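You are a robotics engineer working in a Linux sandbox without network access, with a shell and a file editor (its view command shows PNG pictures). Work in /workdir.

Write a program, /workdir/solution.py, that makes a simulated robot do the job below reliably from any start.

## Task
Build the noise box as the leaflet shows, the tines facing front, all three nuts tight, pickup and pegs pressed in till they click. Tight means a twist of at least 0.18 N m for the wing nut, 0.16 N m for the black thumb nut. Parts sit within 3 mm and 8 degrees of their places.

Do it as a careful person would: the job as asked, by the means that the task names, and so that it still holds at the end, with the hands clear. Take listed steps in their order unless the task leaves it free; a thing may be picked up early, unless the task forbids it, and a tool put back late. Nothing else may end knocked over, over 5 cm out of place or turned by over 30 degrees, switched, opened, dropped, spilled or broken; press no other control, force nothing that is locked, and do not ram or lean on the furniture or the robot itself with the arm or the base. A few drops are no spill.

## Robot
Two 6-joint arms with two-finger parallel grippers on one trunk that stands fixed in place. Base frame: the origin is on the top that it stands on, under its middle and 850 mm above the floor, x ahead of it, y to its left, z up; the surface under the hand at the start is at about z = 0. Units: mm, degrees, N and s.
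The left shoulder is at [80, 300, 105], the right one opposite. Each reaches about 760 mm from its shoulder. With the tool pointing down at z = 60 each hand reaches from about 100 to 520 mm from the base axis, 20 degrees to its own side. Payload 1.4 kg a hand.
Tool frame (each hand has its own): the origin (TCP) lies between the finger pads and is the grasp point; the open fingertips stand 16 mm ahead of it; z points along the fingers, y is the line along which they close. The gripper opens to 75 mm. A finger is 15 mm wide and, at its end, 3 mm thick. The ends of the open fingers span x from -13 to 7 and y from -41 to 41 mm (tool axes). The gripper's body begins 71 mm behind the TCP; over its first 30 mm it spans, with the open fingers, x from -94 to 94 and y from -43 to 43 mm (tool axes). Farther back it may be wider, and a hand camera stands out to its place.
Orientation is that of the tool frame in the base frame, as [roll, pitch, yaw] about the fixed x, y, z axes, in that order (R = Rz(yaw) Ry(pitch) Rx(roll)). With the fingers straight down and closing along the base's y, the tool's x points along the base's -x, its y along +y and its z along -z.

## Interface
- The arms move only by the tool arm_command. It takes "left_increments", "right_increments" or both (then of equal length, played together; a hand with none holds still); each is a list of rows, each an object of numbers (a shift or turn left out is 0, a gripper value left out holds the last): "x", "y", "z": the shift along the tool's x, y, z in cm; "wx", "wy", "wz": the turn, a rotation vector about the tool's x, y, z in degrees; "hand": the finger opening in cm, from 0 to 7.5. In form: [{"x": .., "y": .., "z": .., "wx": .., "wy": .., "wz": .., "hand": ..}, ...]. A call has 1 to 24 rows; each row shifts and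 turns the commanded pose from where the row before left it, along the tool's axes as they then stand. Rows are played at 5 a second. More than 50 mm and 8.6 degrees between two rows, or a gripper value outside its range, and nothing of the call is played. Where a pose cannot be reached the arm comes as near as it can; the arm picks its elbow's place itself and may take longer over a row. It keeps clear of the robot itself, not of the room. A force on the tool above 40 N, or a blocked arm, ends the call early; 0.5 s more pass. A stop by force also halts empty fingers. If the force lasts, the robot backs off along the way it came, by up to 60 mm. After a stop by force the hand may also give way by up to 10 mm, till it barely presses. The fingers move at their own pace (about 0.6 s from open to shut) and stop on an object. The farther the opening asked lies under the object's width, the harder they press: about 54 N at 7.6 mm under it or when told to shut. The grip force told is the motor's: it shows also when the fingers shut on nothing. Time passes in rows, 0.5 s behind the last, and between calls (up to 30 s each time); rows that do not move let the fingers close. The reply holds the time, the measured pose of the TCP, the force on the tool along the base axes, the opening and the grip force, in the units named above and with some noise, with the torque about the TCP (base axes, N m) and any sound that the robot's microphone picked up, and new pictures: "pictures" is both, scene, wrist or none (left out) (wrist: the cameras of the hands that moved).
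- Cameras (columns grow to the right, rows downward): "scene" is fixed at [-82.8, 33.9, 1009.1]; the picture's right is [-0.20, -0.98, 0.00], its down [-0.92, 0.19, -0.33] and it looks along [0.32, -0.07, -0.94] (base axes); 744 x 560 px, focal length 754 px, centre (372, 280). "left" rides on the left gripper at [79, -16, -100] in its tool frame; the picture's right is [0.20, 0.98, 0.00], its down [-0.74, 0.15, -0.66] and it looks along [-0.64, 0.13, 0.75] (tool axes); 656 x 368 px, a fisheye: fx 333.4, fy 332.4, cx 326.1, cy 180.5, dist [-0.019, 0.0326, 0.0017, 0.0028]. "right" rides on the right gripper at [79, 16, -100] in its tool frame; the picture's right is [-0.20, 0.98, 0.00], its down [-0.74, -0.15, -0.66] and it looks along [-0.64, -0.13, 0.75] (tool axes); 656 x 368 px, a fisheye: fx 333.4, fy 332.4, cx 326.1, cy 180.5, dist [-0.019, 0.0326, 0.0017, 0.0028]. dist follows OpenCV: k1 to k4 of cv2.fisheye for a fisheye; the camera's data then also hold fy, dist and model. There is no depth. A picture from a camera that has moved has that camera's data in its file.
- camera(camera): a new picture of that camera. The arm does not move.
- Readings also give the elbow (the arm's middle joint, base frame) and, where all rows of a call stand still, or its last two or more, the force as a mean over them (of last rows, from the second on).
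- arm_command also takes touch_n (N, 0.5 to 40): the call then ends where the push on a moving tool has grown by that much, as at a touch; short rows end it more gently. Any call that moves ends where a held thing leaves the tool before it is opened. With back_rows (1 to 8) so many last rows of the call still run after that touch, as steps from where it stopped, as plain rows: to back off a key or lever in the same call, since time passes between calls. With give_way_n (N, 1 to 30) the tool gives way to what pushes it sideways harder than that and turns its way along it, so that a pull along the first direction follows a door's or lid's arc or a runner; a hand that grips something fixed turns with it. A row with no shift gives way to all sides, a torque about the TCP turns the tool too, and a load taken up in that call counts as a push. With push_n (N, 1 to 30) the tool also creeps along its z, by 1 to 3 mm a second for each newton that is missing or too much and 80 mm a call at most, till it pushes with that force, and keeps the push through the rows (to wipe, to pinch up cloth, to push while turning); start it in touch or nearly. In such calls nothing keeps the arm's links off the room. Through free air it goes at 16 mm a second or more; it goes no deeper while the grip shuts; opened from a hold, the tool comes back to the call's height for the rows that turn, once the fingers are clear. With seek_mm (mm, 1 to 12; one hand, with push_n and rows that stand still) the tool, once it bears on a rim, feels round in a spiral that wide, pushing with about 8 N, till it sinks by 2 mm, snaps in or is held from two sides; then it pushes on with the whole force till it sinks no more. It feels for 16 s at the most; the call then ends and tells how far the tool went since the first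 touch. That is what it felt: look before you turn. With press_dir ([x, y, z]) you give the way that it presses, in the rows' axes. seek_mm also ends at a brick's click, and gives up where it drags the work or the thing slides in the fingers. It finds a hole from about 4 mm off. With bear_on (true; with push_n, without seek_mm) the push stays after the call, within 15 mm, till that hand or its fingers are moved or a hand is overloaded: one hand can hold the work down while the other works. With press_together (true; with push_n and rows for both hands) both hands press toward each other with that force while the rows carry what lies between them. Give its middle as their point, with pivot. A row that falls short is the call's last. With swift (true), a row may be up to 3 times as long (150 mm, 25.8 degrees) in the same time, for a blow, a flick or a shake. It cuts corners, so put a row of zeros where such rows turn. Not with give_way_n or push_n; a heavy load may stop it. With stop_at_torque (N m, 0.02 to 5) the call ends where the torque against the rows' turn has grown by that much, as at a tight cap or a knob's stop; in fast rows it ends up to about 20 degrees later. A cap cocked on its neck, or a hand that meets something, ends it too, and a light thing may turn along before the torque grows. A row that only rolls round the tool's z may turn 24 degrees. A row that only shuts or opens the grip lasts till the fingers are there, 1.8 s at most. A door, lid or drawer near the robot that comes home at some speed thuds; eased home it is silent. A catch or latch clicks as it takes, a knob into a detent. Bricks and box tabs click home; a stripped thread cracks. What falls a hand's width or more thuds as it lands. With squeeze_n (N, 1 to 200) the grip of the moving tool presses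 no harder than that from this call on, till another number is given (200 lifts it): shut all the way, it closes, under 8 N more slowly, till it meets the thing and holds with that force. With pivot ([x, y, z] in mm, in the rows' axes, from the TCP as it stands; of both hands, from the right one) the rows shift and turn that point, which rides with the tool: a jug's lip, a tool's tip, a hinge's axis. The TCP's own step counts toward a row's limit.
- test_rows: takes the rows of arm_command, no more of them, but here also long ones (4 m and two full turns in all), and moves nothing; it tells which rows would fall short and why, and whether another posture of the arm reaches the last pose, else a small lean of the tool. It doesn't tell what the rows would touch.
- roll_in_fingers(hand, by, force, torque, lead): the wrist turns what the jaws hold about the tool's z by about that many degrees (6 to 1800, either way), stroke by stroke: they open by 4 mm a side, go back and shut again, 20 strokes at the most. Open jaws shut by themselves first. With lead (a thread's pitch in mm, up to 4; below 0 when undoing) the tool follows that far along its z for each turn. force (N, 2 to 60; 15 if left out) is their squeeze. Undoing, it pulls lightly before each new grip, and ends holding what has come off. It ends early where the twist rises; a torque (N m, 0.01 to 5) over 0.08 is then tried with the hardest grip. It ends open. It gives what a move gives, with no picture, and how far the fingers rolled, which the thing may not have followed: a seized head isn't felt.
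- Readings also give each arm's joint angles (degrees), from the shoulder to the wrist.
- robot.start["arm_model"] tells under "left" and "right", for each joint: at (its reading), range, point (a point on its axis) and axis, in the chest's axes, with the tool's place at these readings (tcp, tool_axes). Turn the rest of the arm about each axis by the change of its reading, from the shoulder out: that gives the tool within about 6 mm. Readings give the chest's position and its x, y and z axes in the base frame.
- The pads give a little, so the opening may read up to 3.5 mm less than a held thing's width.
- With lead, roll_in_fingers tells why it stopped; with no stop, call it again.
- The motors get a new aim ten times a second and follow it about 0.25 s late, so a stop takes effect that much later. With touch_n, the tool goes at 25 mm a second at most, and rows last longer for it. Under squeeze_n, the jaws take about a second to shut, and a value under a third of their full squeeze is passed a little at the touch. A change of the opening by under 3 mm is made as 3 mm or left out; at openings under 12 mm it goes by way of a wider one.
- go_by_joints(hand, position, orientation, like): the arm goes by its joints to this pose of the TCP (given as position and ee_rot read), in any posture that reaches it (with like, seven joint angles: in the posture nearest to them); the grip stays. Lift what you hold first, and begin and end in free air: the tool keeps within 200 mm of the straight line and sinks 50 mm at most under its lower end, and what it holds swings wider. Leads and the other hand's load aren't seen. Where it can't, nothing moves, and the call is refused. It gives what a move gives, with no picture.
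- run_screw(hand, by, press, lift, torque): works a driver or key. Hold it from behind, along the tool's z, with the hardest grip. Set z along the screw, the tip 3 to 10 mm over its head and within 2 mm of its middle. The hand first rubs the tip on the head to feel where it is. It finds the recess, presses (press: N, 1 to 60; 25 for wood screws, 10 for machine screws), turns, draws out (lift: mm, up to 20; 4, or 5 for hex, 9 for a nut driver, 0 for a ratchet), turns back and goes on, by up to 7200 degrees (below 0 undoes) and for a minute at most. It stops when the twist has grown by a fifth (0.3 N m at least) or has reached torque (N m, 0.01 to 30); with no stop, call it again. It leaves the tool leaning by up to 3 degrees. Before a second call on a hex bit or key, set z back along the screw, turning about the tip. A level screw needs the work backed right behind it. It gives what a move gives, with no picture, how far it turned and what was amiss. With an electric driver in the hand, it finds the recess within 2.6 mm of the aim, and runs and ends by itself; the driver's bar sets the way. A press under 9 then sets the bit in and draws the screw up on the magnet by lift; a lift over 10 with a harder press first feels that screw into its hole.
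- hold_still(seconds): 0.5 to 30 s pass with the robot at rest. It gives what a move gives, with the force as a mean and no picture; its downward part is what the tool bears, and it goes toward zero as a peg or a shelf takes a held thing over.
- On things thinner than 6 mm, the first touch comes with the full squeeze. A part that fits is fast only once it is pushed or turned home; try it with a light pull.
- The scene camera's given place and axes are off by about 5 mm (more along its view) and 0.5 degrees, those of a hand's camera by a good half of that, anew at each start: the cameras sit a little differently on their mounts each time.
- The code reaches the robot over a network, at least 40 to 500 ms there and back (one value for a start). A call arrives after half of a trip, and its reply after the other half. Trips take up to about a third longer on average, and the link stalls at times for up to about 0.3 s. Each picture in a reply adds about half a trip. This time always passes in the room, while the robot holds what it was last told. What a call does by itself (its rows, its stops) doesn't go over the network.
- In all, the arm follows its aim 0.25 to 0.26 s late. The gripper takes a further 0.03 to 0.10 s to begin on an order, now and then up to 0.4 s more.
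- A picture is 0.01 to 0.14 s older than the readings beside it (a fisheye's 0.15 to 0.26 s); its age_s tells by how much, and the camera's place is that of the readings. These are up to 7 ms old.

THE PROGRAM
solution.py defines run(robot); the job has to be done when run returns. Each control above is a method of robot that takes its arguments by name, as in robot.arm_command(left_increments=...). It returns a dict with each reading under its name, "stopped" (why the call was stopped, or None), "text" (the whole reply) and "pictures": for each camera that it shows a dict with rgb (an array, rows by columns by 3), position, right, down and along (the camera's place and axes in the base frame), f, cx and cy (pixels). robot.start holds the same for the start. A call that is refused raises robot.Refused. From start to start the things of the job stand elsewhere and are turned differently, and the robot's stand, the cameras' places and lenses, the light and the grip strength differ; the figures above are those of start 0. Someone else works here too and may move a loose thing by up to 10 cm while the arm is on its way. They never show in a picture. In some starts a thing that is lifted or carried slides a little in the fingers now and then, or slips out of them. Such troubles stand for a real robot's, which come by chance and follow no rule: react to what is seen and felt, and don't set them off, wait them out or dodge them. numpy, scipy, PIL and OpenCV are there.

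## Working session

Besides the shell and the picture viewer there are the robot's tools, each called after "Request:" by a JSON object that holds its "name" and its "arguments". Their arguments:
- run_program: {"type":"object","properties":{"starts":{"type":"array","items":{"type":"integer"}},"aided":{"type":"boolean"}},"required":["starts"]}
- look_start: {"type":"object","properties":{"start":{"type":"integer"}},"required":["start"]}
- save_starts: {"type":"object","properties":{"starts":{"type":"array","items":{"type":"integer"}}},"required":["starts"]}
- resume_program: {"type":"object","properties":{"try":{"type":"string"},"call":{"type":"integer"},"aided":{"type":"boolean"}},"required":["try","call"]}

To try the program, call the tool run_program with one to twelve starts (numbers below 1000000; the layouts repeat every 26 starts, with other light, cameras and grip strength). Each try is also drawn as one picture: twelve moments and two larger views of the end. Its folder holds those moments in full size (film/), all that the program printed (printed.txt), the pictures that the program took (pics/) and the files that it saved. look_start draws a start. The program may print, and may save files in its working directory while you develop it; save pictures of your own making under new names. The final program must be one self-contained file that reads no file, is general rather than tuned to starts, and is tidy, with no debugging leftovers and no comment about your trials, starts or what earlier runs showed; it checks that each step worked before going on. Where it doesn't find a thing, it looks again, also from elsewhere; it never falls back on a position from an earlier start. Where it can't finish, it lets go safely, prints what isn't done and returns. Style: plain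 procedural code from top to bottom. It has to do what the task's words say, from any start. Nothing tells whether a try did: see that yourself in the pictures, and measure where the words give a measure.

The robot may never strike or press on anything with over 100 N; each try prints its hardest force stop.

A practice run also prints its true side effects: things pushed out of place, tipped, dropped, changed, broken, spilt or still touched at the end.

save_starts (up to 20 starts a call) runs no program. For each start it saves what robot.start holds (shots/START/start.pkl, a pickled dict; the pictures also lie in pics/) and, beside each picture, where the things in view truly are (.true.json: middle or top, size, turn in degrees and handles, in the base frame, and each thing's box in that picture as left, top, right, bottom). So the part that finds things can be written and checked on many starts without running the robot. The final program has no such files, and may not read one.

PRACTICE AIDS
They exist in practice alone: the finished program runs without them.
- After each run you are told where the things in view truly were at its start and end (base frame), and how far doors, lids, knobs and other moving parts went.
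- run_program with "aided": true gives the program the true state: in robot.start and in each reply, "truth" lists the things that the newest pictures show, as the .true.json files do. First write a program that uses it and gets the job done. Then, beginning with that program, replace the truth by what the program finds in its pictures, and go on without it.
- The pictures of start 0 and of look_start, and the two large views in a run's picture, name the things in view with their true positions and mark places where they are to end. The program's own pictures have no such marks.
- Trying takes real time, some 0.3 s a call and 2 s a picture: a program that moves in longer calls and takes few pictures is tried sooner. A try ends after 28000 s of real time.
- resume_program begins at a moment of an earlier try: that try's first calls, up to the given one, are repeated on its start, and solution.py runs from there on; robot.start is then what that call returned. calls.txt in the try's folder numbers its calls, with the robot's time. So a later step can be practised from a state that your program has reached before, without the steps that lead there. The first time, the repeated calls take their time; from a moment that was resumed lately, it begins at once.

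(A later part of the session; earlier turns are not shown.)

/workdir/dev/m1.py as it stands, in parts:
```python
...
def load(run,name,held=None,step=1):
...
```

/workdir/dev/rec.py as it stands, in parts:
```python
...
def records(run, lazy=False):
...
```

```bash
cd /workdir; cat src/i_seeing.py; sed -n 1,290p src/j_steps.py
```

```text
# ---------------------------------------------------------------- measuring with the hands' cameras

def convinces(picture, name, found):
    if name == 'box':
        return found['share'] > 0.6
    return found['share'] > 0.65 or found['share'] > 0.45 and merit(picture, name, found) > 0.9


def see_fingers(picture):
    """Learns from the fingers' edges how the camera sits on the hand."""
    hand = picture['camera']
    shape, seat = finger_edges(arms[hand]['opening']), SLOT[hand][10:16]

    def predict(mean):
        return inverse(camera_seat(hand, mean))
    X, H = slopes(predict, belief['mean'], seat)
    X = scan(picture, shape, [shift(0, 0, depth) @ X for depth in (-8, -4, 0, 4, 8)], X[:3, :2].T, 6)
    found = fit(picture, shape, X, H @ belief['cov'] @ H.T + np.diag([1, 1, 1, 0.1, 0.1, 0.1]) ** 2)
    if found['share'] > 0.6:
        learn(predict, seat, found)
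    return found['share'] > 0.6


def see(picture, name):
    """Finds the box, or the part that is the landmark, near where it is expected, and learns from it.

    Gives the share of its edges that were found: 0 if it is not there, None if too little of it would show."""
    hand, slot = picture['camera'], 'box' if name == 'box' else 'part'
    shape, blockers, indices = SHAPES[name], in_the_way(picture, name), np.r_[SLOT[hand], SLOT[slot]]

    def predict(mean):
        return inverse(true_camera(hand, mean)) @ landmark(slot, mean)
    X, H = slopes(predict, belief['mean'], indices)
    doubt = H @ belief['cov'] @ H.T
    spread, reaches = np.sqrt(np.diag(doubt)), (6, 4, 2.5, 2)
    unsure = spread[:3].max() > 1.5
    if len(outline(picture, shape, X, blockers)['points']) < (20 if slot == 'part' else 110 if unsure else 60):
        return None
    if unsure or slot == 'part':
        turns = np.arange(-2, 3) * spread[5] if spread[5] > 1 else [0]
        depths = (0, -15, 15) if spread[2] > 6 and slot == 'box' else [0]
        leans = np.arange(-3, 4) * 3.5 if spread[3:5].max() > 3 and slot == 'part' else [0]
        X = scan(picture, shape, [X @ twist(np.r_[0, 0, step]) for step in itertools.product(depths, leans, leans, turns)],
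                 true_camera(hand)[:2, :3], min(3 * spread[:2].max() + 3, 60), blockers, paint(picture, PAINTS[name]))
        reaches = (12, 9) + reaches if spread[:3].max() > 3 and slot == 'box' else reaches
    found = fit(picture, shape, X, 4 * doubt + np.diag([0.5, 0.5, 0.5, 0.2, 0.2, 0.2]) ** 2, blockers, reaches)
    if not convinces(picture, name, found):
        return 0
    error = np.diag((0.1, 0.1, 0.15, 0.05, 0.05, 0.05)) ** 2
    if slot == 'part':
        size = length(shape['points'] - shape['points'].mean(0)).mean()
        error = doubt_about(shift(*GRIPS[name][0]), (0.15, 0.15, 0.15, 40 / size, 40 / size, 0.5))
        depth = (inverse(X)[:3, 3] - GRIPS[name][0]) * 0.3 / size
        error[:3, :3] += np.outer(depth, depth)
    found['information'] = np.linalg.solve(np.eye(6) + found['information'] @ error, found['information'])
    learn(predict, indices, found)
    return found['share']


def box_may_slide(spread):
    k = SLOT['box']
    belief['cov'][k, k] += np.square([spread, spread, 0, 0, 0, spread / 3])


def see_box(picture):
    """Keeps track of the box, also if it has slid."""
    seen, cov = see(picture, 'box'), belief['cov'].copy()
    for spread in (3, 12):
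        if seen == 0:
            box_may_slide(spread)
            seen = see(picture, 'box')
    if not seen:
        belief['cov'] = cov
    return seen


def pattern(picture, X, spots):
    """What a picture shows at some spots of a part at pose X, as a vector of unit length."""
    edges = sample(picture['field'], project(picture, place(X, spots))[None]).ravel()
    return edges / (length(edges) + 1e-9)


def note_pattern(picture):
    """Remembers how the held part looks. That tells later whether it has slid, whatever is behind it."""
    load = arms[picture['camera']]['load']
    X = inverse(camera_seat(picture['camera'])) @ load['pose']
    load['spots'] = outline(picture, SHAPES[load['name']], X, in_the_way(picture, load['name']), 1.5, True)['points']
    load['pattern'] = pattern(picture, X, load['spots'])


def likeness(picture, X):
    """How much the picture at pose X looks like the held part as it was taken, up to 1."""
    load = arms[picture['camera']]['load']
    return load['pattern'] @ pattern(picture, X, load['spots']) if len(load['spots']) else 0


def see_load(picture, spread):
    """Finds the held part anew. It is off by this spread (tool axes, at the fingertips), or more if it has slid."""
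    load, seat = arms[picture['camera']]['load'], camera_seat(picture['camera'])
    name, tips = load['name'], inverse(load['pose']) @ TIPS
    shape, blockers, X = SHAPES[name], in_the_way(picture, name), inverse(seat) @ load['pose']
    found = fit(picture, shape, X, doubt_about(tips, spread), blockers)
    starts = [X @ tips @ pose(ry(turn)) @ inverse(tips) for turn in range(-24, 25, 3)]
    start = scan(picture, shape, starts, seat[[0, 2], :3], 12, blockers, paint(picture, PAINTS[name]))
    slid = fit(picture, shape, start, doubt_about(tips, (1.5, 0.3, 1.5, 1, 4, 1)), blockers)
    strain = np.abs(untwist(inverse(X @ tips) @ found['pose'] @ tips) / spread).max()
    doubtful = strain > 5 or found['share'] < 0.8 * load['share']
    gain = ((slid['edge']['found'] - 1 / 3).sum() - (found['edge']['found'] - 1 / 3).sum()) / max(len(found['edge']['found']), 20)
    better = (doubtful and gain > 0.02 or name in SOCKETS and gain > (0.1 if 'peg' in name else 0.2)
              or gain > -0.03 and merit(picture, name, slid) > merit(picture, name, found) + 0.5)
    lead = likeness(picture, slid['pose']) - max(likeness(picture, X), likeness(picture, found['pose']))
    if better and lead > -0.05 or lead > 0.08 and gain > -0.03:
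        found = slid
    if found['share'] < 0.33 or merit(picture, name, found) < (0.9 if found['share'] < 0.45 else 0.5):
        return False
    load.update(pose=seat @ found['pose'], share=max(found['share'], 0.95 * load['share']))
    return True


def see_mounted(picture, name, height, turn):
    """Finds a part on its bolt or in its hole anew; it may be off by that height and turn."""
    box, shape, blockers = inverse(camera_pose(picture)) @ landmark('box'), SHAPES[name], in_the_way(picture, name)
    turns = np.arange(-int(turn / 4), int(turn / 4) + 1) * 4
    leans = (0, -3, 3, -6, 6) if name in SOCKETS and name not in clicked else (0,)
    starts = [box @ mounted[name] @ twist(np.r_[0, 0, step]) for step in itertools.product(range(-height, height + 1), leans, leans, turns)]
    start = scan(picture, shape, starts, box[:3, :2].T, 0, blockers, paint(picture, PAINTS[name]))
    doubt = np.diag([0.2, 0.2, 1, 0.4 * len(leans), 0.4 * len(leans), min(turn, 3) + 0.01]) ** 2
    found, other = (fit(picture, shape, X, doubt, blockers, (4, 2.5, 2)) for X in (box @ mounted[name], start))
    if other['share'] + merit(picture, name, other) / 2 > found['share'] + merit(picture, name, found) / 2 + 0.05:
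        found = other
    X = upright_on_seat(name, inverse(box) @ found['pose'])
    if not convinces(picture, name, found) or X[2, 3] < SEATS[name][2] - 4:
        return False
    mounted[name] = X
    return True


def upright_on_seat(name, X):
    return pose(rz(yaw_of(X)), (*SEATS[name][:2], X[2, 3]))


# ---------------------------------------------------------------- looking around

LOOKOUTS = ((400, -290, 0), (200, -290, 0), (400, -90, 0), (100, -130, 0), (420, 100, 0), (250, 230, 0), (100, 120, 0))


def need(done, complaint):
    if not done:
        raise RuntimeError(complaint)


def park(hand):
    if np.abs(arms[hand]['q'] - PARKED).max() > 5:
        need(travel(hand, PARKED), f'the {hand} arm found no way to its rest')


def make_room(hand):
    park('left' if hand == 'right' else 'right')
    resume(hand)


def look_toward(target, eyes):
    """A picture of a point from a free hand, with a new eye that is added to the list. None if there is no such view."""
    for hand in sorted(SIDE, key=lambda hand: -SIDE[hand] * target[1]):
        if not arms[hand]['load']:
            make_room(hand)
            if travel(hand, viewpoint(hand, np.array(target, float), eyes)):
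                set_fingers(hand, 75)
                picture = snap(hand)
                if 'box' in layout():
                    picture['box seen'] = see_box(picture)
                eyes.append(true_camera(hand)[:3, 3])
                return picture
    return None


def calibrate(hand):
    """Shows the fingers and the box to a hand's camera from several places."""
    side, seen = SIDE[hand], 0
    for x, y, z, turn in ((-40, 30, 170, 0), (-90, 0, 150, 45), (-10, 50, 130, -45), (-70, 40, 115, 0)):
        tips = place(landmark('box'), (x * side, y, z))
        if travel(hand, raised(hand, tool_pose(tips, azimuth_of(hand, tips) + turn * side, 0), 0)):
            for opening in () if seen else (50, 75):
                set_fingers(hand, opening)
                see_fingers(snap(hand))
            picture = snap(hand)
            seen += bool(see(picture, 'box'))
            if seen > 1:
                notice(picture)
    need(seen > 1, f'the {hand} camera does not find the box')
    park(hand)


def search_box():
    eyes = []
    for count in range(4):
        picture = look_toward((250, 0, BOX_TOP), eyes) if count else snap('scene')
        if picture and find_box(picture):
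            return
    need(False, 'the box is not found')


def crossing(eyes, points):
    """The point nearest to the lines of sight from some eyes to some points, and by how much they miss it."""
    across = [np.eye(3) - np.outer(line, line) / (line @ line) for line in np.subtract(points, eyes)]
    point = np.linalg.solve(sum(across), sum(A @ eye for A, eye in zip(across, eyes)))
    return point, max(length(A @ (point - eye)) for A, eye in zip(across, eyes))


def agreed(name, *sightings):
    """The pose on which two sightings (eye, pose, merit) of a part agree; None if they do not, or come from one side."""
    eyes, poses, _ = zip(*sorted(sightings, key=lambda sighting: -sighting[2]))
    if length(eyes[0] - eyes[1]) < 70:
        return None
    if name in SOCKETS and lies(poses[0]):
        ends = np.array([(0, 0, 17), (0, 0, PEG_LENGTHS[name] - 8)])
        (foot, a), (head, b) = (crossing(eyes, [place(T, end) for T in poses]) for end in ends)
        x, y, z = head - foot
        T = pose(rz(np.degrees(np.arctan2(y, x))) @ ry(np.degrees(np.arctan2(np.hypot(x, y), z))), foot) @ shift(*-ends[0])
        return T if max(a, b) < 7 and abs(length(head - foot) - length(ends[1] - ends[0])) < 12 else None
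    middles = [place(T, SHAPES[name]['solids'][0].mean(0)) for T in poses]
    point, apart = crossing(eyes, middles)
    off = point - middles[0]
    return shift(*off * (length(off) > 8)) @ poses[0] if apart < 7 and -3 < point[2] < 140 else None


def glance(target, eyes):
    """A picture of a point, of which note is taken, or else one of the whole table."""
    if target is None:
        for hand in SIDE:
            park(hand)
        return snap('scene')
    picture = look_toward(target, eyes)
    if picture:
        notice(picture)
    return picture


def search(name):
    """Looks for a thing: where it was last, where a picture hints at it, and all over the table.

    A part that has fallen over or shows badly is found once two views agree on it."""
    if name in (*things, *lost) and name in SEATS:
        fallen.add(name)
    name = 'stand' if name in racked else name
    if name in things:
        lost[name] = things.pop(name)
    last = [tuple(lost[name][:2, 3]) + (10,)] if name in lost else []
    eyes, hints, sightings, best = {}, [], [], (np.inf, None)
    for enough in (2.1, 1.6, 1.2):
        targets = [*last, *last, None, *LOOKOUTS]
        while targets and -best[0] < enough:
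            target = targets.pop(0)
            picture = glance(target, eyes.setdefault(target, []))
            if name in things:
                return
            T, worth = best_sighting(picture, name) if picture else (None, 0)
            if worth > (0.6 if target else 0):
                sighting = camera_pose(picture)[:3, 3], T, worth
                if all(length(T[:3, 3] - hint) > 30 for hint in hints):
                    hints.append(T[:3, 3])
                    eyes[tuple(T[:3, 3])] = [sighting[0]]
                    targets[:0] = [tuple(T[:3, 3])] * (3 if worth > 1 else 1)
                if target and name in SEATS:
                    pairs = [(-worth - other[2], agreed(name, other, sighting)) for other in sightings]
                    best = cheapest([best, *(pair for pair in pairs if pair[1] is not None)])
                    sightings.append(sighting)
        if -best[0] >= enough:
            session['blind'] |= enough < 2
            return note_part(name, best[1])
    need(False, f'the {name} is not found')


def survey():
    """Finds everything, and learns where the hands truly are."""
    picture = developed(session['robot'].start['pictures']['scene'], 'scene')
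    find_leaflet(picture)
    box_seen = find_box(picture)
    for hand in SIDE:
        resume(hand)
        back_off(hand)
        park(hand)
    if not box_seen:
        search_box()
    box_as_given = landmark('box')
    for hand in SIDE:
        calibrate(hand)
    if box_seen:
        session['scene'] = landmark('box') @ inverse(box_as_given) @ session['scene']
    for name in loose_things():
        if name not in things:
            search(name)


# ---------------------------------------------------------------- taking a part

# Tolerances of the tool's pose (base axes), and how little a held part shifts between two pictures (tool axes).
ROUGH = np.array([3, 3, 6, 3, 3, 5])
GRASP = np.array([0.8, 0.8, 0.8, 1.3, 1.3, 1.6])
FINE = np.array([0.4, 0.4, 1.0, 1.2, 1.2, 1.2])
STEADY = np.array([0.2, 0.1, 0.1, 0.2, 0.4, 0.2])


def back_off(hand):
    follow(hand, [raised(hand, true_tool(hand), 15), raised(hand, true_tool(hand), 45)], 80)


def look_at_part(picture, name):
    """Measures the part that is the landmark. A peg that fits badly as it is believed to stand may lean in its hole."""
    before = copy.deepcopy(belief)
    seen = see(picture, name) or 0
    if name in SOCKETS and seen < (0.75 if 'peg' in name else 0.45) and not lies(things[name]):
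        upright = dict(belief)
        belief.update(before)
        set_landmark('part', landmark('part'), (6, 6, 0.5, 4, 4, 0.01))
        leaning = see(picture, name) or 0
        if leaning < seen + 0.15:
            belief.update(upright)
        seen = max(seen, leaning)
    things[name] = landmark('part')
    return seen


def hover_over(name):
    """Brings the best hand over a part, following it if it has been moved; gives the plan for its grip."""
    for _ in range(6):
        plan = name in things and plan_grip(name)
        if not plan:
            search(name)
            plan = plan_grip(name)
        need(plan, f'there is no room to take the {name}')
        hand, expected = plan['hand'], things[name]
        make_room(hand)
        session['trying'] = hand, expected @ plan['grip']
        set_fingers(hand, plan['opening'])
        height = max(head_room(name, plan['grip']) + 22, 55)
        need(travel(hand, raised(hand, expected @ plan['grip'], height)), f'there is no way to the {name}')
        picture = snap(hand)
        see_box(picture)
        notice(picture)
        moved = gap(expected, things[name])
        if length(moved[:3]) < 12 and length(moved[3:]) < 12:
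            if plan['kind'] in ('blind', 'rake'):
                return plan
            lean = (3 if name in SOCKETS else 2) if lies(expected) else 0.01
            set_landmark('part', things[name], (3, 3, 2 if on_axis(name, expected) else max(lean, 0.5), lean, lean,
                                                3 if name in PERIODS or lies(expected) else 0.01))
            if not look_at_part(picture, name):
                session['tried'].append(session.pop('trying'))
                search(name)
            elif not lies(expected) or size_of(gap(expected @ plan['grip'], things[name] @ plan['grip']) / ROUGH) < 1.5:
                return plan
    need(False, f'the {name} is not seen clearly')


def rake(name, plan):
    """Draws a part away from what it lies against, in strokes that go deeper as the gap behind it opens."""
    hand, origin, start = plan['hand'], things[name], things[name] @ plan['grip']
    ground = place(origin, SHAPES[name]['points'])[:, 2].min()
    room = place(start, hand_balls(hand, 0)[:, :3])[:, 2].min() - ground
    above = shift(0, 0, head_room(name, plan['grip']))
    lost[name] = shift(*plan['draw']) @ things.pop(name)
    need(follow(hand, [joints_for(hand, above @ start)], 80), f'the way to the {name} is blocked')
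    for depth, share in ((4, 0.6), (12, 0.8)):
        see_box(snap(hand))
        glide(hand, shift(0, 0, 12) @ start)
        settle(hand, shift(0, 0, 8) @ start, GRASP * 1.5, TIPS[:3, 3], 5)
        dip(hand, 8 + min(depth, room - 1))
        glide(hand, shift(*share * plan['draw']) @ shift(0, 0, -min(depth, room - 1)) @ start, 25)
        glide(hand, above @ shift(*(share - 0.2) * plan['draw']) @ start)
    session['blind'] = False
    session['tried'].append(session.pop('trying'))
    back_off(hand)


def take(name, plan):
    """Shuts the fingers on a part."""
    hand, grip, blind = plan['hand'], plan['grip'], plan['kind'] == 'blind'

    def look():
        picture = snap(hand)
        see_box(picture)
        return blind or look_at_part(picture, name)
    above = shift(0, 0, head_room(name, grip))
    need(follow(hand, [joints_for(hand, above @ things[name] @ grip)], 80), f'the way to the {name} is blocked')
    need(look(), f'the {name} is no longer in its place')
    settle(hand, above @ things[name] @ grip, ROUGH, TIPS[:3, 3], 4)
    need(glide(hand, shift(0, 0, 2) @ things[name] @ grip), f'the way to the {name} is blocked')
    for _ in range(3):
        look()
        if size_of(miss(hand, things[name] @ grip, TIPS[:3, 3]) / GRASP) < 1.3:
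            break
        settle(hand, things[name] @ grip, GRASP, TIPS[:3, 3], 6)
    need(size_of(miss(hand, things[name] @ grip, TIPS[:3, 3]) / GRASP) < 3, f'the fingers do not get round the {name}')
    excess = set_fingers(hand, 0) + 1.2 - plan['width']
    need(abs(excess) < 3 or blind and holds(hand) and excess < 8, f'the fingers missed the {name}')
    session['blind'] = False
    picture = snap(hand)
    see_box(picture)
    origin = things.pop(name)
    offset = untwist(inverse(true_tool(hand) @ TIPS) @ origin @ grip @ TIPS) * (1, 0, 1, 0, 1, 0)
    arms[hand]['load'] = {'name': name, 'pose': TIPS @ twist(offset) @ inverse(grip @ TIPS), 'turn': 0, 'share': 0,
                          'origin': origin, 'fits': plan['kind'] == 'fit', 'spots': ()}
    racked.discard(name)
    lost.pop(name, None)
    if see_load(picture, (0.7, 0.3, 0.3, 0.5, 1, 0.5)) and not lies(origin):
        note_pattern(picture)


def holds(hand):
    return arms[hand]['opening'] > 2


def look_at_load(hand):
    name = arms[hand]['load']['name']
    need(holds(hand), f'the {name} has slipped out')
    picture = snap(hand)
    box_seen = see_box(picture)
    need(see_load(picture, STEADY), f'the {name} is not seen in the fingers')
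    return box_seen


def lift(hand):
    """Raises the held part clear of the ground, or of its bolt, unless it is so already."""
    load = arms[hand]['load']
    name, T = load['name'], true_tool(hand) @ load['pose']
    height = entry_height(name) + 11 - off_seat(hand)[1] if on_axis(name, T) else load['origin'][2, 3] + 24 - T[2, 3]
    if height > 6:
        need(glide(hand, shift(0, 0, height) @ true_tool(hand))
             or holds(hand) and follow(hand, [raised(hand, true_tool(hand), height)], 60), f'the {name} cannot be lifted')
```

```bash
cd /workdir; sed -n 291,554p src/j_steps.py; cat src/k_run.py
```

```text
def set_aside(hand):
    """Sets the held part down in the open, or failing that where it was taken."""
    load = arms[hand]['load']
    name = load['name']
    lift(hand)
    see_load(snap(hand), (0.5, 0.1, 0.5, 0.2, 1, 0.2))
    places = plan_release(hand), load['origin'] @ inverse(load['pose'])
    T = next((T for T in places if T is not None and holds(hand) and travel(hand, raised(hand, T, 35))), None)
    need(T is not None, f'the {name} cannot be set down')
    see_box(snap(hand))
    glide(hand, shift(0, 0, 10) @ T)
    settle(hand, shift(0, 0, 8) @ T, (4, 4, 1.5, 2, 2, 4), TIPS[:3, 3], 5)
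    dip(hand, 10)
    lost[name], arms[hand]['load'] = true_tool(hand) @ load['pose'], None
    set_fingers(hand, min(arms[hand]['opening'] + 15, 75))
    glide(hand, shift(0, 0, 3) @ true_tool(hand) @ shift(0, 0, -20))
    back_off(hand)


def fetch(name):
    """Takes a part so that it can be fitted, and gives the hand. A fallen part may have to be set right first."""
    for _ in range(6):
        plan = hover_over(name)
        (rake if plan['kind'] == 'rake' else take)(name, plan)
        if plan['kind'] == 'fit':
            return plan['hand']
        if plan['kind'] != 'rake':
            set_aside(plan['hand'])
    need(False, f'the {name} does not come upright')


# ---------------------------------------------------------------- fitting a part

def tool_over_seat(hand, height):
    load = arms[hand]['load']
    return seat_pose(load['name'], height) @ pose(rz(load['turn'])) @ inverse(load['pose'])


def load_in_box(hand):
    return inverse(landmark('box')) @ true_tool(hand) @ arms[hand]['load']['pose']


def off_seat(hand):
    """How far the held part is beside its seat, and how far over it."""
    name = arms[hand]['load']['name']
    hole = (0, 0, CROWNS.get(name, 0))
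    offset = place(load_in_box(hand), hole) - hole - SEATS[name]
    return length(offset[:2]), offset[2]


def look_at_seat(hand):
    need(look_at_load(hand), 'the box is not seen')


def line_up(hand, entry, height, slack, aside):
    """Holds the part that high over its entry, where a dip will bring it onto it."""
    load = arms[hand]['load']
    tolerance = slack * FINE * (1, 1, 1, 1, 1, 0.6 if load['name'] in ('bridge', 'comb') else 4)
    for count in range(5):
        q = joints_for(hand, tool_over_seat(hand, entry - 1.5) @ shift(*aside, 0))
        need(q is not None, f'the place of the {load["name"]} is out of reach')
        T, hole = true_tool(hand, q - shoulder_step(hand, q, height + 1.5)), place(load['pose'], (0, 0, CROWNS.get(load['name'], 0)))
        if size_of(miss(hand, T, hole) / tolerance) < 1.2 + 0.1 * count:
            return
        settle(hand, T, tolerance, hole, 8)
        look_at_seat(hand)


def is_threaded(hand):
    """Whether the held part is on its bolt or in its hole."""
    name, (beside, over) = arms[hand]['load']['name'], off_seat(hand)
    slack, depth = (2.2, 2) if 'nut' in name else (4.5, 5 if name in SOCKETS else 3.5)
    return name in clicked or beside < slack and -5 < over < entry_height(name) - CROWNS.get(name, 0) - depth


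def press(hand, force, lean=0):
    """Pushes the held part toward its seat, leaning it by that much about the line along which the fingers close."""
    foot = arms[hand]['load']['pose'][:3, 3]
    bear_down(hand, tool_over_seat(hand, 0) @ pose(ry(lean), foot) @ shift(*-foot), foot, force)
    need(holds(hand), f'the {arms[hand]["load"]["name"]} has slipped out')
    picture = snap(hand)
    box_may_slide(0.5)
    see_box(picture)
    see_load(picture, STEADY)


def feel_height(hand, height):
    """Corrects the held part's distance from the camera, which pictures tell badly, by the height at which it has landed."""
    load, (beside, over) = arms[hand]['load'], off_seat(hand)
    if beside < 6 and abs(over - height) < 5:
        sight = load['pose'][:3, 3] - camera_seat(hand)[:3, 3]
        load['pose'] = shift(*(0.8 * sight * (height - over) / (true_tool(hand)[2, :3] @ sight))) @ load['pose']


def probe(hand, entry, aside):
    """Lowers the held part on its entry, that far aside, as far as it goes."""
    line_up(hand, entry, 7, 3, aside)
    line_up(hand, entry, 4, 1, aside)
    dip(hand, off_seat(hand)[1] - entry + 10)
    box_may_slide(0.3)
    look_at_seat(hand)


def draw_back(hand, entry):
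    dip(hand, off_seat(hand)[1] - entry - 7)
    look_at_seat(hand)


def thread_on(hand):
    """Brings the held part onto its bolt or into its hole. A nut first feels for the bolt's tip with its rim."""
    load, turn = arms[hand]['load'], plan_turn(hand)
    name, crown = load['name'], CROWNS.get(load['name'], 0)
    need(turn is not None, f'the {name} cannot be fitted as it is held')
    load['turn'], entry = turn, entry_height(name) - crown
    session['trying'] = hand, tool_over_seat(hand, 0)
    need(travel(hand, raised(hand, tool_over_seat(hand, entry + crown + 12), 0)), f'the {name} did not get to its place')
    look_at_seat(hand)
    if crown:
        glide(hand, tool_over_seat(hand, entry + 10), 30)
        look_at_seat(hand)
    if 'nut' in name:
        probe(hand, entry, (0, 4.3))
        feel_height(hand, entry - 1)
        draw_back(hand, entry)
    for aside in ((0, 0), (0, 0), (0, 0), (1.3, 0), (-1.3, 0), (0, 0.8), (0, -0.8)):
        probe(hand, entry, aside)
        if name in SOCKETS and not is_threaded(hand) and off_seat(hand)[0] < 2.5:
            press(hand, 9)
        if is_threaded(hand):
            return
        if 'nut' not in name:
            feel_height(hand, entry - (0.3 if name in SOCKETS else 1))
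        draw_back(hand, entry)
    need(False, f'the {name} does not go on')


def let_go(hand, opening):
    name = arms[hand]['load']['name']
    mounted[name] = shift(*SEATS[name]) if name in clicked else upright_on_seat(name, load_in_box(hand))
    arms[hand]['load'] = None
    set_fingers(hand, opening)


def look_at_mounted(hand, name, height, turn):
    picture = snap(hand)
    box_may_slide(0.5)
    see_box(picture)
    return see_mounted(picture, name, height, turn if name in PERIODS else 0)


def is_down(name):
    return mounted[name][2, 3] < SEATS[name][2] + 3.5


def press_home(hand):
    """Pushes the held part down till it clicks: harder and harder, and rocking it in case it is wedged."""
    name = arms[hand]['load']['name']
    for force, lean in ((12, 0), (20, 0), (26, 0), (26, 4), (26, -4), (32, 0), (26, 8), (26, -8), (37, 0)):
        if name not in clicked:
            beside, over = off_seat(hand)
            need(beside < 5 and over > -5, f'the {name} has left its hole')
            press(hand, force, lean)
    need(name in clicked, f'the {name} does not click')


def set_down(hand):
    """Lowers the held part along its bolt or into its hole, and leaves it on its seat."""
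    name = arms[hand]['load']['name']
    if name in PRESSED:
        press_home(hand)
    for depth in () if name in PRESSED else (3, 7, 12):
        glide(hand, tool_over_seat(hand, -depth), 30)
        box_may_slide(1)
        look_at_seat(hand)
        if off_seat(hand)[1] < 2:
            break
    let_go(hand, min(GRIPS[name][1] + 12, 75))
    back_off(hand)
    need(look_at_mounted(hand, name, 5, 3), f'the {name} is not seen on its seat')
    need(is_down(name), f'the {name} is not down on its seat')


# ---------------------------------------------------------------- screwing a nut down

def swing(hand, T, name, angles, rise=0):
    """Joint angles for the tool at pose T, turned about a nut's bolt by each angle, as far as the arm gets."""
    axis, path = seat_pose(name), []
    for angle in angles:
        q = joints_for(hand, axis @ pose(rz(angle), (0, 0, rise)) @ inverse(axis) @ T)
        if q is None or abs(q[5]) > 110 or (path and abs(q[5] - path[-1][5]) > 30):
            break
        path.append(q)
    return path


def twist_of(hand):
    return session['reply'][hand + '_wrist_torque'][2]


def turn_nut(hand, name):
    """Turns the gripped nut as far as the wrist goes, or till it is tight. Gives the angle and whether it is tight."""
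    start, tight = true_tool(hand), False
    if not (follow(hand, swing(hand, start, name, range(-6, -200, -6), -6), 200, stop_at_torque=0.12) and twist_of(hand) < 0.2):
        for q in swing(hand, true_tool(hand), name, range(-6, -200, -6), -8):
            play(hand, [q + REST] * 3)
            tight = twist_of(hand) > (0.42 if 'wing' in name else 0.34)
            if tight or not holds(hand):
                break
    return (yaw_of(start) - yaw_of(true_tool(hand)) + 30) % 360 - 30, tight


def nut_grip(name, heading):
    return landmark('box') @ mounted[name] @ tool_pose(GRIPS[name][0], heading, 0)


def nut_opening(name):
    return 48 if 'wing' in name else 40


def grip_nut_anew(hand, name):
    """Takes the nut with the hand and from the side that leave the longest stroke; gives that hand."""
    _, side, heading = max((len(swing(side, nut_grip(name, heading), name, range(0, -200, -10))) + 3 * (side == hand), side, heading)
                           for side in SIDE for heading in ((0, 180) if 'wing' in name else range(0, 360, 20)))
    back = swing(side, nut_grip(name, heading), name, range(0, -200, -10), 8)
    need(back, f'the {name} is out of reach')
    apart = [np.abs(q - arms[side]['q']).max() for q in back]
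    if min(apart) < 25:
        follow(side, back[np.argmin(apart)::-1] + swing(side, nut_grip(name, heading), name, [0], 2), 200)
    else:
        back_off(hand)
        make_room(side)
        set_fingers(side, nut_opening(name))
        need(travel(side, raised(side, nut_grip(name, heading), 30)), f'there is no way to the {name}')
        look_at_mounted(side, name, 2, 12)
        glide(side, shift(0, 0, 3) @ nut_grip(name, heading))
    need(look_at_mounted(side, name, 2, 12) or look_at_mounted(side, name, 6, 90), f'the {name} is not seen on its bolt')
    settle(side, nut_grip(name, heading), (1, 1, 1, 1.5, 1.5, 4), TIPS[:3, 3], 6)
    need(abs(set_fingers(side, 0) + 1.2 - GRIPS[name][1]) < 3, f'the fingers missed the {name}')
    return side


def start_nut(hand):
    """Gives the held nut its first turn on the bolt, and leaves it there."""
    name = arms[hand]['load']['name']
    turn_nut(hand, name)
    let_go(hand, nut_opening(name))


def screw_down(hand, name):
    """Screws a nut down on its bolt, stroke by stroke, till it is tight."""
    for _ in range(2 * int(entry_height(name)) + 12):
        hand = grip_nut_anew(hand, name)
        angle, tight = turn_nut(hand, name)
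        set_fingers(hand, nut_opening(name))
        mounted[name] = mounted[name] @ pose(rz(-angle), (0, 0, -angle / 360))
        if tight:
            back_off(hand)
            need(look_at_mounted(hand, name, 2, 40), f'the {name} is not seen on its seat')
            need(is_down(name), f'the {name} binds before it is down')
            return
    need(False, f'the {name} does not get tight')


# ---------------------------------------------------------------- the job

ATTEMPTS = 8
TROUBLES = (RuntimeError, ValueError, LookupError)


def check_seat(name):
    """Looks whether a part that is in no hand is on its seat, and if so, how far down."""
    mounted.setdefault(name, shift(*SEATS[name]))
    eyes = []
    for _ in range(2):
        picture = look_toward(seat_pose(name)[:3, 3], eyes)
        if picture and picture['box seen'] and see_mounted(picture, name, 8, 90 if 'wing' in name else 0):
            if not ('nut' in name or name in clicked or (name not in PRESSED and is_down(name))):
                things[name] = landmark('box') @ mounted.pop(name)
            return
    if name not in clicked:
        lost.setdefault(name, landmark('box') @ mounted.pop(name))


def mount(name):
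    """Puts a part in its place, from whatever state an earlier attempt has left."""
    hand = next((hand for hand in SIDE if arms[hand]['load']), None)
    if hand is None and name not in things:
        check_seat(name)
    if name not in mounted:
        if hand is None or not is_threaded(hand):
            hand = hand or fetch(name)
            lift(hand)
            look_at_load(hand)
            thread_on(hand)
        (start_nut if 'nut' in name else set_down)(hand)
    need(name in mounted, f'the {name} is not on its seat')
    if 'nut' in name:
        screw_down(hand or 'right', name)


def recover(name, count):
    """Brings the hands into the open after a failed step; a part that is still held is let go at every other count."""
    if 'trying' in session:
        session['tried'].append(session.pop('trying'))
    if name in fallen and name in things:
        lost[name] = things.pop(name)
    for hand, arm in arms.items():
        resume(hand)
        if arm['load'] and not holds(hand):
            lost[arm['load']['name']] = true_tool(hand) @ arm['load']['pose']
            arm['load'] = None
        if arm['load'] and count % 2 == 0 and is_threaded(hand):
            let_go(hand, arm['opening'] + 12)
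        if arm['load'] and (count % (4 if name in SOCKETS else 2) == 0 or not arm['load']['fits']):
            set_aside(hand)
        if not arm['load'] and np.abs(arm['q'] - PARKED).max() > 5:
            set_fingers(hand, max(arm['opening'], GRIPS[name][1] + 12 if name in GRIPS else 75))
            back_off(hand)
            travel(hand, PARKED)


def attempt(name):
    """Does a step, with several attempts; tells whether it is done."""
    session['tried'] = []
    for count in range(ATTEMPTS):
        session['blind'] = name in fallen and count in (3, 6)
        try:
            if count:
                recover(name, count)
            survey() if name == 'survey' else mount(name)
            return True
        except (*TROUBLES, session['robot'].Refused) as trouble:
            print(f'{name}: {trouble}')
    withdraw(name)
    return False


def withdraw(name):
    """Puts down what is still held and brings both hands to rest."""
    for _ in range(3):
        try:
            return recover(name, 0)
        except (*TROUBLES, session['robot'].Refused) as trouble:
            print(f'{name}: {trouble}')


def run(robot):
    begin(robot)
    steps = ['survey', *SEATS]
    for name in [*steps, *SOCKETS]:
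        if name in steps and attempt(name):
            steps.remove(name)
        elif name in steps and name not in SOCKETS:
            break
    withdraw('end')
    print('Not done: ' + ', '.join(steps) if steps else 'The noise box is built.')
```

```bash
cd /workdir; cat dev/lg.sh; ls; ls -d run*041* runs/*041* 2>/dev/null; awk 'length>130' dev/lib.py | wc -l; awk 'length>120' dev/lib.py | wc -l; awk '{ if (length>m) m=length } END {print m}' dev/lib.py
```

```text
#!/bin/bash
# lg.sh run from to [all]
awk -v a=$2 -v b=$3 '{n=substr($1,2)+0} n>=a && n<=b' /workdir/runs/$1/log.txt | if [ -z "$4" ]; then grep -v "see box 0\.[0-9]\|notice $"; else cat; fi | sed 's/  */ /g; s/ [0-9]*s\]/]/; s/ open [0-9.]* F/ F/; s/True/T/; s/-0\.0/0/g; s/\b0\.0\b/0/g' | cut -c1-150
dev
pics
runs
shots
solution.py
src
src_v031
src_v036
src_v039
src_v041
start0
v
runs/041_start177
runs/041_start178
runs/041_start179
runs/041_start180
runs/041_start181
runs/041_start182
runs/041_start183
runs/041_start184
runs/041_start185
runs/041_start186
runs/041_start187
runs/041_start188
10
63
140
```

```bash
cd /workdir; bash dev/lg.sh 041_start187 315 345; sed -n 320,336p runs/041_start187/calls.txt | cut -c1-260
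```

```text
[316] mounted left wing nut T 0.70/1.27 89 z 0.2 yaw 45
[319] settle T 3 [0.5 -0.4 -1.0 0 0.1 -0.5]
[322] STOP stopped in row 15 (right hand): the torque grew by the amount asked; the commanded pose is
[326] turned right 183 False 6 Tz 0.34 box [255.0 -26.8 0 0 0 -0.8]
[330] see box 1.0 0.96/1.68 276 [0.2 0 0.1 -0.1 0 0]
[330] mounted left wing nut T 0.70/1.31 89 z -0.2 yaw -133
[332] settle T 2 [0.2 -0.2 0.8 0.2 -0.5 2.4]
[333] TROUBLE the fingers missed the left wing nut
[339] travel right T [278.8 -300.5 339.5]
[341] travel left T [239.6 93.8 162.4]
[343] mounted left wing nut T 0.53/1.23 41 z 0.6 yaw -146
[345] travel left T [281.8 296.1 350.5]
320 687.2 s arm_command
321 692.7 s arm_command
322 697.3 s arm_command
323 698.2 s go_by_joints
324 699.5 s arm_command
325 700.7 s arm_command
326 702.0 s arm_command
327 703.5 s arm_command
328 708.6 s arm_command
329 713.7 s arm_command
330 713.9 s camera
331 716.7 s arm_command
332 718.6 s arm_command
333 720.5 s arm_command
334 721.4 s go_by_joints
335 722.2 s go_by_joints
336 723.7 s arm_command
```

```bash
cd /workdir; bash dev/lg.sh 041_start187 290 400 | cut -c1-130; python3 - <<'E'
import pickle
r=pickle.load(open('/workdir/runs/041_start187/rec.pkl','rb'))
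print(type(r), len(r))
x=r[333] if not isinstance(r,dict) else r
print(type(x), list(x)[:20] if hasattr(x,'keys') else [type(a) for a in x])
E
```

```text
[290] mounted left wing nut T 0.73/1.35 95 z 1.7 yaw -137
[291] settle T 1 [0 -0.1 0.4 0.1 -0.6 -0.2]
[294] turned right 179 False 2 Tz 0.03 box [255.3 -27.3 0 0 0 -0.8]
[298] mounted left wing nut T 0.76/1.39 96 z 1.2 yaw 43
[300] settle T 2 [0.2 -0.3 -1.1 0.2 -0.2 -1.0]
[303] turned right 179 False 2 Tz 0.04 box [255.2 -27.0 0 0 0 -0.8]
[307] mounted left wing nut T 0.73/1.37 97 z 0.7 yaw -136
[309] settle T 2 [0.1 -0.2 0.6 0.3 -0.5 -0.4]
[312] turned right 179 False 2 Tz 0.04 box [255.0 -26.8 0 0 0 -0.8]
[316] mounted left wing nut T 0.70/1.27 89 z 0.2 yaw 45
[319] settle T 3 [0.5 -0.4 -1.0 0 0.1 -0.5]
[322] STOP stopped in row 15 (right hand): the torque grew by the amount asked; the commanded pose is
[326] turned right 183 False 6 Tz 0.34 box [255.0 -26.8 0 0 0 -0.8]
[330] see box 1.0 0.96/1.68 276 [0.2 0 0.1 -0.1 0 0]
[330] mounted left wing nut T 0.70/1.31 89 z -0.2 yaw -133
[332] settle T 2 [0.2 -0.2 0.8 0.2 -0.5 2.4]
[333] TROUBLE the fingers missed the left wing nut
[339] travel right T [278.8 -300.5 339.5]
[341] travel left T [239.6 93.8 162.4]
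[343] mounted left wing nut T 0.53/1.23 41 z 0.6 yaw -146
[345] travel left T [281.8 296.1 350.5]
[349] travel right T [245.7 66.7 110.9]
[350] see box 1.0 0.97/1.76 224 [0.8 0.9 -0.3 -0.1 0.1 -0.2]
[350] mounted left wing nut T 0.68/1.18 73 z -0.2 yaw -145
[351] glide T [-1.1 0.4 1.6 0.2 0.2 -0.1]
[352] mounted left wing nut T 0.74/1.37 95 z -0.2 yaw -145
[353] settle T 1 [0 -0.2 -0.7 0.2 0 0.6]
[355] STOP stopped in row 3 (right hand): the torque grew by the amount asked; the commanded pose is 
[360] turned right 22 T 6 Tz 0.51 box [256.3 -28.3 0 0 0 -1.0]
[363] see box 1.0 0.97/1.75 211 [-0.8 -1.1 -0.1 -0.1 0.1 0.2]
[363] mounted left wing nut T 0.77/1.31 82 z -0.2 yaw -147
[363] STATE 363 before right wing nut
[363] PLAN right wing nut ('left', 'tilt 8')
[364] travel right T [282.4 -299.6 342.9]
[367] travel left T [385.2 -7.5 74.7]
[368] see box 1.0 0.98/1.94 187 [-1.3 1.2 -0.2 0.2 0.1 0.3]
[368] see right wing nut 0.7 0.72/1.53 65 [0 0 0 0 0 -0.2]
[370] see box 1.0 0.99/1.97 208 [0.7 -0.5 -0.1 0 -0.1 0]
[370] see right wing nut 0.8 0.75/1.56 86 [-0.2 0 0.2 0 0 -0.2]
[370] settle T 0 [0 0.3 1.2 0.1 -0.3 0]
[371] glide T [-0.4 0.8 -1.9 0.3 0 0.1]
[372] see right wing nut 0.8 0.77/1.57 93 [-0.5 -0.1 0.1 0 0.1 0.1]
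[373] settle T 1 [-0.1 0.5 0.2 0 -0.4 0.1]
[374] see right wing nut 0.8 0.79/1.59 97 [-0.5 0 0 0 0 0.1]
[376] load T 0.76/1.47 74 [0.2 0.1 0.1 -0.1 0.1 0.1] rel [18.4 143.7 -61.8 -0.2 0 60.5] like 0.00 0.00 F [-0.2 0.3 0.3]
[377] glide T [-0.2 0.5 1.9 -0.1 -0.1 0]
[378] see box 1.0 0.99/1.97 202 [0.4 0.1 0 0 -0.1 0]
[378] load T 0.66/1.34 65 [0 0 0 0 0 0] rel [18.6 143.7 -40.0 -0.3 0.2 60.5] like 0.90 0.89 F [0.7 0.3 0.4]
[378] turn 90
[379] travel left T [243.2 10.2 99.8]
[380] load T 0.72/1.26 71 [0 0 0 0 0.1 0] rel [-0.5 0.5 19.1 0 0.8 -0.4] like 0.74 0.74 F [0.6 -0.1 0]
[381] settle T 1 [-0.3 0.4 0.8 -1.2 -0.6 0.4]
[382] load T 0.71/1.32 70 [0 0 0 0 0 -0.1] rel [0.9 3.2 14.8 0 -0.3 -0.4] like 0.76 0.76 F [0.3 0.1 -0.6]
[383] settle T 1 [0 -0.2 1.0 -1.4 -0.7 1.9]
[384] load T 0.72/1.39 71 [0 0 0 0 0 0] rel [0.3 4.2 11.4 0.6 0.1 -1.9] like 0.75 0.75 F [1.1 -1.1 0.7]
[385] dip 12.9 T
[386] load T 0.76/1.44 74 [0 0 0 0 0.1 0] rel [0.3 4.3 7.3 1.3 0.7 -2.0] like 0.76 0.75 F [-1.3 3.5 7.0]
[386] felt [4.3 7.5]
[387] dip -8.0 T
[388] load T 0.71/1.37 70 [0 0 0 0 0 -0.1] rel [0.3 3.9 14.3 0.4 0.1 -2.0] like 0.75 0.75 F [0.2 -1.2 -1.1]
[389] settle T 1 [0.4 -0.2 -0.8 -0.4 -1.0 1.4]
[390] load T 0.78/1.37 76 [0 0 0 0 0 0] rel [-0.1 -0.6 16.4 -0.9 0.2 -1.5] like 0.76 0.76 F [0.7 -0.1 -0.5]
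[392] settle T 2 [-0.1 0 0.4 -0.5 -1.0 1.1]
[393] load T 0.74/1.34 73 [0 0 0 0 0 0] rel [0.5 -0.3 12.1 -0.2 0.5 -1.0] like 0.75 0.75 F [0.1 0.5 -0.6]
[394] dip 13.6 T
[395] load T 0.73/1.30 71 [-0.1 0 0 0 -0.1 0] rel [0.5 0.1 5.2 0.7 1.2 -1.0] like 0.77 0.79 F [-1.5 3.2 5.0]
[397] turned left 167 False 2 Tz 0.02 box [255.8 -28.0 0 0 0 -0.7]
<class 'tuple'> 3Traceback (most recent call last):
  File "<stdin>", line 4, in <module>
IndexError: tuple index out of range
```

```bash
cd /workdir; python3 - <<'E'
import pickle
r=pickle.load(open('/workdir/runs/041_start187/rec.pkl','rb'))
for a in r:
    print(type(a), len(a) if hasattr(a,'__len__') else a)
E
grep -n "rec" dev/dbg.py | head -20
```

```text
<class 'str'> 5
<class 'dict'> 0
<class 'dict'> 24
3:from rec import Rec
85:    from rec import records, full
86:    R.start = dict(R.start, pictures=full(records(glob.glob(f'/workdir/runs/0*_start' + run.split('start')[1] + '/pics/000_scene.png')[0].split('/')[3])[0][2])['pictures'])
```

```bash
cd /workdir/dev; cat rec.py | head -60; python3 - <<'E'
from rec import records
R=records('041_start187')
print(len(R))
for i in range(326,336):
    name,args,rep=R[i]
    print(i,name,{k:(v if not isinstance(v,list) else len(v)) for k,v in args.items()}, rep.get('right_opening'), rep.get('right_finger_force'), rep.get('stopped'), rep.get('right_wrist_torque'), rep.get('right_wrist_force'))
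    if i in (333,): print(args); print(rep['text'])
E
```

```text
import pickle, glob, cv2, numpy as np, time
class Rec:
    """records every call; notes added with .mark()"""
    def __init__(s, robot):
        s.robot = robot; s.start = robot.start; s.Refused = robot.Refused; s.f = open('rec.pkl', 'wb'); s.n = 0; s.put('start', {}, robot.start)
    def put(s, name, kw, r):
        d = {k: v for k, v in r.items() if k != 'pictures'}
        d['pictures'] = {c: {k: v for k, v in p.items() if k != 'rgb'} for c, p in (r.get('pictures') or {}).items()}
        pickle.dump((name, kw, d), s.f); s.f.flush()
    def mark(s, tag, **kw): pickle.dump(('mark', dict(kw, tag=tag), {'pictures': {}}), s.f); s.f.flush()
    def __getattr__(s, name):
        def call(**kw):
            try: r = getattr(s.robot, name)(**kw)
            except s.Refused as e:
                print('REFUSED', name, e); pickle.dump((name, kw, {'refused': str(e), 'pictures': {}}), s.f); s.f.flush(); raise
            s.n += 1; s.put(name, kw, r)
            if (r.get('stopped') and 'torque grew' not in r['stopped']) or 'out of reach' in r.get('text', ''): print('  !! call', s.n, name, r.get('stopped'), [l[-70:] for l in r['text'].split('\n') if 'reach' in l][:1])
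            return r
        return call
def records(run, lazy=False):
    run = min(glob.glob(f'/workdir/runs/{run}*'), key=len); out = []; f = open(run + '/rec.pkl', 'rb')
    files = {c: sorted(glob.glob(f'{run}/pics/*_{c}.png'), key=lambda x: int(x.split('/')[-1].split('_')[0])) for c in ('left', 'right', 'scene')}
    while True:
        try: name, kw, d = pickle.load(f)
        except Exception: break
        for c, p in d['pictures'].items(): p['file'] = files[c].pop(0) if files[c] else None
        out.append((name, kw, d))
    return out
def full(d):
    d = dict(d); d['pictures'] = {c: dict(p, rgb=cv2.imread(p['file'])[:, :, ::-1].copy()) for c, p in d['pictures'].items()}
    return d
class End(BaseException): pass
class Replay:
    class Refused(Exception): pass
    def __init__(s, run):
        s.R = [r for r in records(run) if r[0] != 'mark']; s.start = full(s.R[0][2]); s.n = 0
    def mark(s, *a, **k): pass
    def __getattr__(s, name):
        def call(**kw):
            s.n += 1
            if s.n >= len(s.R) or s.R[s.n][0] != name: raise End(f'{s.n} wanted {name}')
            if 'refused' in s.R[s.n][2]: raise s.Refused(s.R[s.n][2]['refused'])
            return full(s.R[s.n][2])
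        return call
985
326 arm_command {'right_increments': 3} 12.4 56.9 None [-0.13, 0.06, 0.34] [1.5, 1.2, 6.5]
327 arm_command {'right_increments': 3} 48.4 0.0 None [-0.03, 0.05, 0.08] [2.0, 0.5, 3.8]
328 arm_command {'right_increments': 22} 48.4 0.1 None [0.05, -0.03, -0.02] [-1.8, -4.1, -1.4]
329 arm_command {'right_increments': 22} 48.4 0.1 None [0.0, 0.03, -0.02] [-0.4, -1.0, -0.3]
330 camera {'camera': 'right'} None None None None None
331 arm_command {'right_increments': 9} 48.4 0.0 None [0.0, 0.02, -0.01] [-0.3, 0.9, 0.1]
332 arm_command {'right_increments': 6} 48.4 0.1 None [-0.02, 0.0, 0.01] [-0.3, 0.9, 1.7]
333 arm_command {'right_increments': 3} 2.2 57.1 None [-0.01, 0.03, -0.03] [-2.1, 2.0, 0.1]
{'right_increments': [{'x': 0.0, 'y': 0.0, 'z': 0.0, 'wx': 0.0, 'wy': 0.0, 'wz': 0.0, 'hand': 0.0}, {'x': 0.0, 'y': 0.0, 'z': 0.0, 'wx': 0.0, 'wy': 0.0, 'wz': 0.0}, {'x': 0.0, 'y': 0.0, 'z': 0.0, 'wx': 0.0, 'wy': 0.0, 'wz': 0.0}]}
time_s: 720.5
left_position: [286.4, 297.9, 346.4]
left_ee_rot: [-179.4, 50.1, -179.7]
left_wrist_force: [0.1, -0.6, 0.3]
left_mean force: [0.2, -0.06, -0.08]
left_wrist_torque: [0.02, 0.0, 0.05]
left_opening: 68.2
left_finger_force: 0.0
left_joint angles: [0.4, -25.6, 0.0, 80.0, 75.5, 90.0, 0.5]
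left_elbow: [-33.9, 301.1, 343.0]
right_position: [233.1, 91.7, 80.5]
right_ee_rot: [-179.0, 5.2, -45.4]
right_wrist_force: [-2.1, 2.0, 0.1]
right_mean force: [-1.95, 2.47, 0.65]
right_wrist_torque: [-0.01, 0.03, -0.03]
right_opening: 2.2
right_finger_force: 57.1
right_joint angles: [69.8, 37.5, 0.0, 64.2, 75.2, 85.7, -64.6]
right_elbow: [122.1, -130.0, 314.9]
right joints allow a turn about the tool's z of: [190.0, -50.0]
chest position: [-0.0, 0.0, 104.9]
chest axes: [[1.0, 0.0, 0.0], [0.0, 1.0, 0.0], [0.0, 0.0, 1.0]]
334 go_by_joints {'hand': 'left', 'position': 3, 'orientation': 3} 2.2 56.8 None [-0.02, -0.01, -0.05] [-2.0, 2.9, 0.4]
335 go_by_joints {'hand': 'right', 'position': 3, 'orientation': 3} 2.2 56.8 None [0.03, 0.0, -0.08] [-0.1, -2.4, -0.1]
```

```bash
cd /workdir/dev; python3 - <<'E'
from rec import records
R=records('041_start187')
for i in list(range(316,327))+list(range(336,338))+list(range(350,363)):
    name,args,rep=R[i]
    print(i,name, rep.get('right_position'), rep.get('right_ee_rot'), rep.get('right_opening'), rep.get('right_wrist_torque'), rep.get('right_wrist_force'), [l for l in rep.get('text','').split('\n') if 'heard' in l])
print(R[330][2]['pictures']['right']['file'], R[343][2]['pictures']['left']['file'], R[352][2]['pictures']['right']['file'], R[316][2]['pictures']['right']['file'])
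import cv2, numpy as np
ims=[cv2.imread(R[i][2]['pictures']['right']['file']) for i in (316,330,352,363)]
cv2.imwrite('/workdir/v/a.png', np.vstack([np.hstack(ims[:2]),np.hstack(ims[2:])]))
E
grep -c . /workdir/runs/041_start187/printed.txt; grep -l "missed the .*nut" /workdir/runs/0[34]*/printed.txt
```

```text
316 camera None None None None None []
317 arm_command [242.6, 78.5, 83.6] [-179.2, 2.1, -46.1] 48.2 [0.01, -0.02, 0.01] [0.5, -0.3, -0.5] []
318 arm_command [242.0, 78.9, 80.0] [-179.7, 1.9, -45.7] 48.2 [-0.01, -0.01, -0.01] [-0.3, 0.6, -0.2] []
319 arm_command [241.7, 79.1, 82.5] [-179.4, 2.0, -45.7] 48.2 [0.03, -0.01, -0.01] [-0.2, 1.6, -0.2] []
320 arm_command [241.6, 79.2, 82.5] [-179.4, 2.0, -45.6] 12.4 [0.03, 0.03, 0.03] [0.2, 0.5, -0.9] []
321 arm_command [246.6, 79.2, 82.9] [177.6, 1.0, -149.5] 12.4 [-0.19, 0.03, 0.04] [1.7, 4.2, 3.4] []
322 arm_command [246.6, 77.8, 83.4] [177.9, -1.5, 146.5] 12.4 [0.02, 0.0, -0.06] [0.5, -1.4, -0.7] []
323 go_by_joints [246.5, 78.0, 83.6] [177.8, -1.5, 146.5] 12.4 [-0.24, 0.11, 0.0] [-0.4, 1.2, 0.6] []
324 arm_command [245.7, 78.6, 83.6] [177.9, -1.6, 142.5] 12.4 [-0.1, -0.01, 0.25] [1.7, 1.6, 6.1] []
325 arm_command [245.6, 78.4, 83.7] [178.1, -2.0, 136.8] 12.4 [-0.17, 0.08, 0.3] [1.5, 2.0, 6.2] []
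326 arm_command [245.6, 78.2, 83.7] [178.2, -2.3, 131.5] 12.4 [-0.13, 0.06, 0.34] [1.5, 1.2, 6.5] []
336 arm_command [233.8, 98.9, 81.0] [-177.6, 6.2, -45.1] 25.2 [0.02, -0.01, -0.02] [-0.5, 0.6, 0.3] []
337 arm_command [233.8, 99.6, 127.4] [-173.5, 8.0, -44.5] 25.2 [0.02, 0.01, -0.01] [1.0, 1.2, 0.7] []
350 camera None None None None None []
351 arm_command [245.4, 77.5, 82.1] [-179.7, 1.9, -55.8] 48.2 [-0.04, -0.04, 0.02] [-0.7, -0.3, -0.1] []
352 camera None None None None None []
353 arm_command [244.5, 77.1, 81.4] [180.0, 2.0, -56.5] 48.2 [-0.01, -0.04, 0.0] [-1.1, -0.8, -1.1] []
354 arm_command [244.2, 77.3, 81.5] [180.0, 2.0, -56.5] 12.4 [0.08, -0.19, 0.07] [-1.5, -2.6, 0.3] []
355 arm_command [243.8, 77.9, 81.5] [-179.9, 2.1, -58.9] 12.4 [0.05, -0.06, -0.08] [-1.3, 1.1, 1.4] []
356 go_by_joints [243.8, 77.5, 81.5] [-180.0, 2.1, -58.8] 12.4 [-0.02, 0.02, 0.05] [-1.4, -1.8, -0.5] []
357 arm_command [244.3, 77.7, 81.0] [-179.6, 2.1, -61.5] 12.4 [-0.15, 0.19, 0.32] [1.2, -0.5, 1.1] []
358 arm_command [244.0, 77.7, 81.0] [-179.5, 2.5, -67.3] 12.6 [0.02, 0.03, 0.3] [-1.2, -4.9, -0.8] []
359 arm_command [244.1, 78.2, 81.1] [-179.7, 2.5, -73.9] 12.6 [-0.14, 0.12, 0.24] [0.2, -2.3, 0.9] []
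360 arm_command [244.3, 78.0, 81.0] [-180.0, 2.4, -78.4] 12.8 [0.01, 0.06, 0.51] [-2.2, -5.0, -0.7] []
361 arm_command [242.0, 78.3, 81.0] [179.9, 2.4, -81.8] 47.8 [-0.03, 0.0, -0.04] [-0.8, -1.2, -0.2] []
362 arm_command [242.5, 80.0, 125.3] [-177.7, 6.1, -81.5] 47.8 [-0.03, 0.01, -0.03] [0.7, 1.1, -0.4] []
/workdir/runs/041_start187/pics/378_right.png /workdir/runs/041_start187/pics/392_left.png /workdir/runs/041_start187/pics/401_right.png /workdir/runs/041_start187/pics/363_right.png
3
/workdir/runs/041_start187/printed.txt
```

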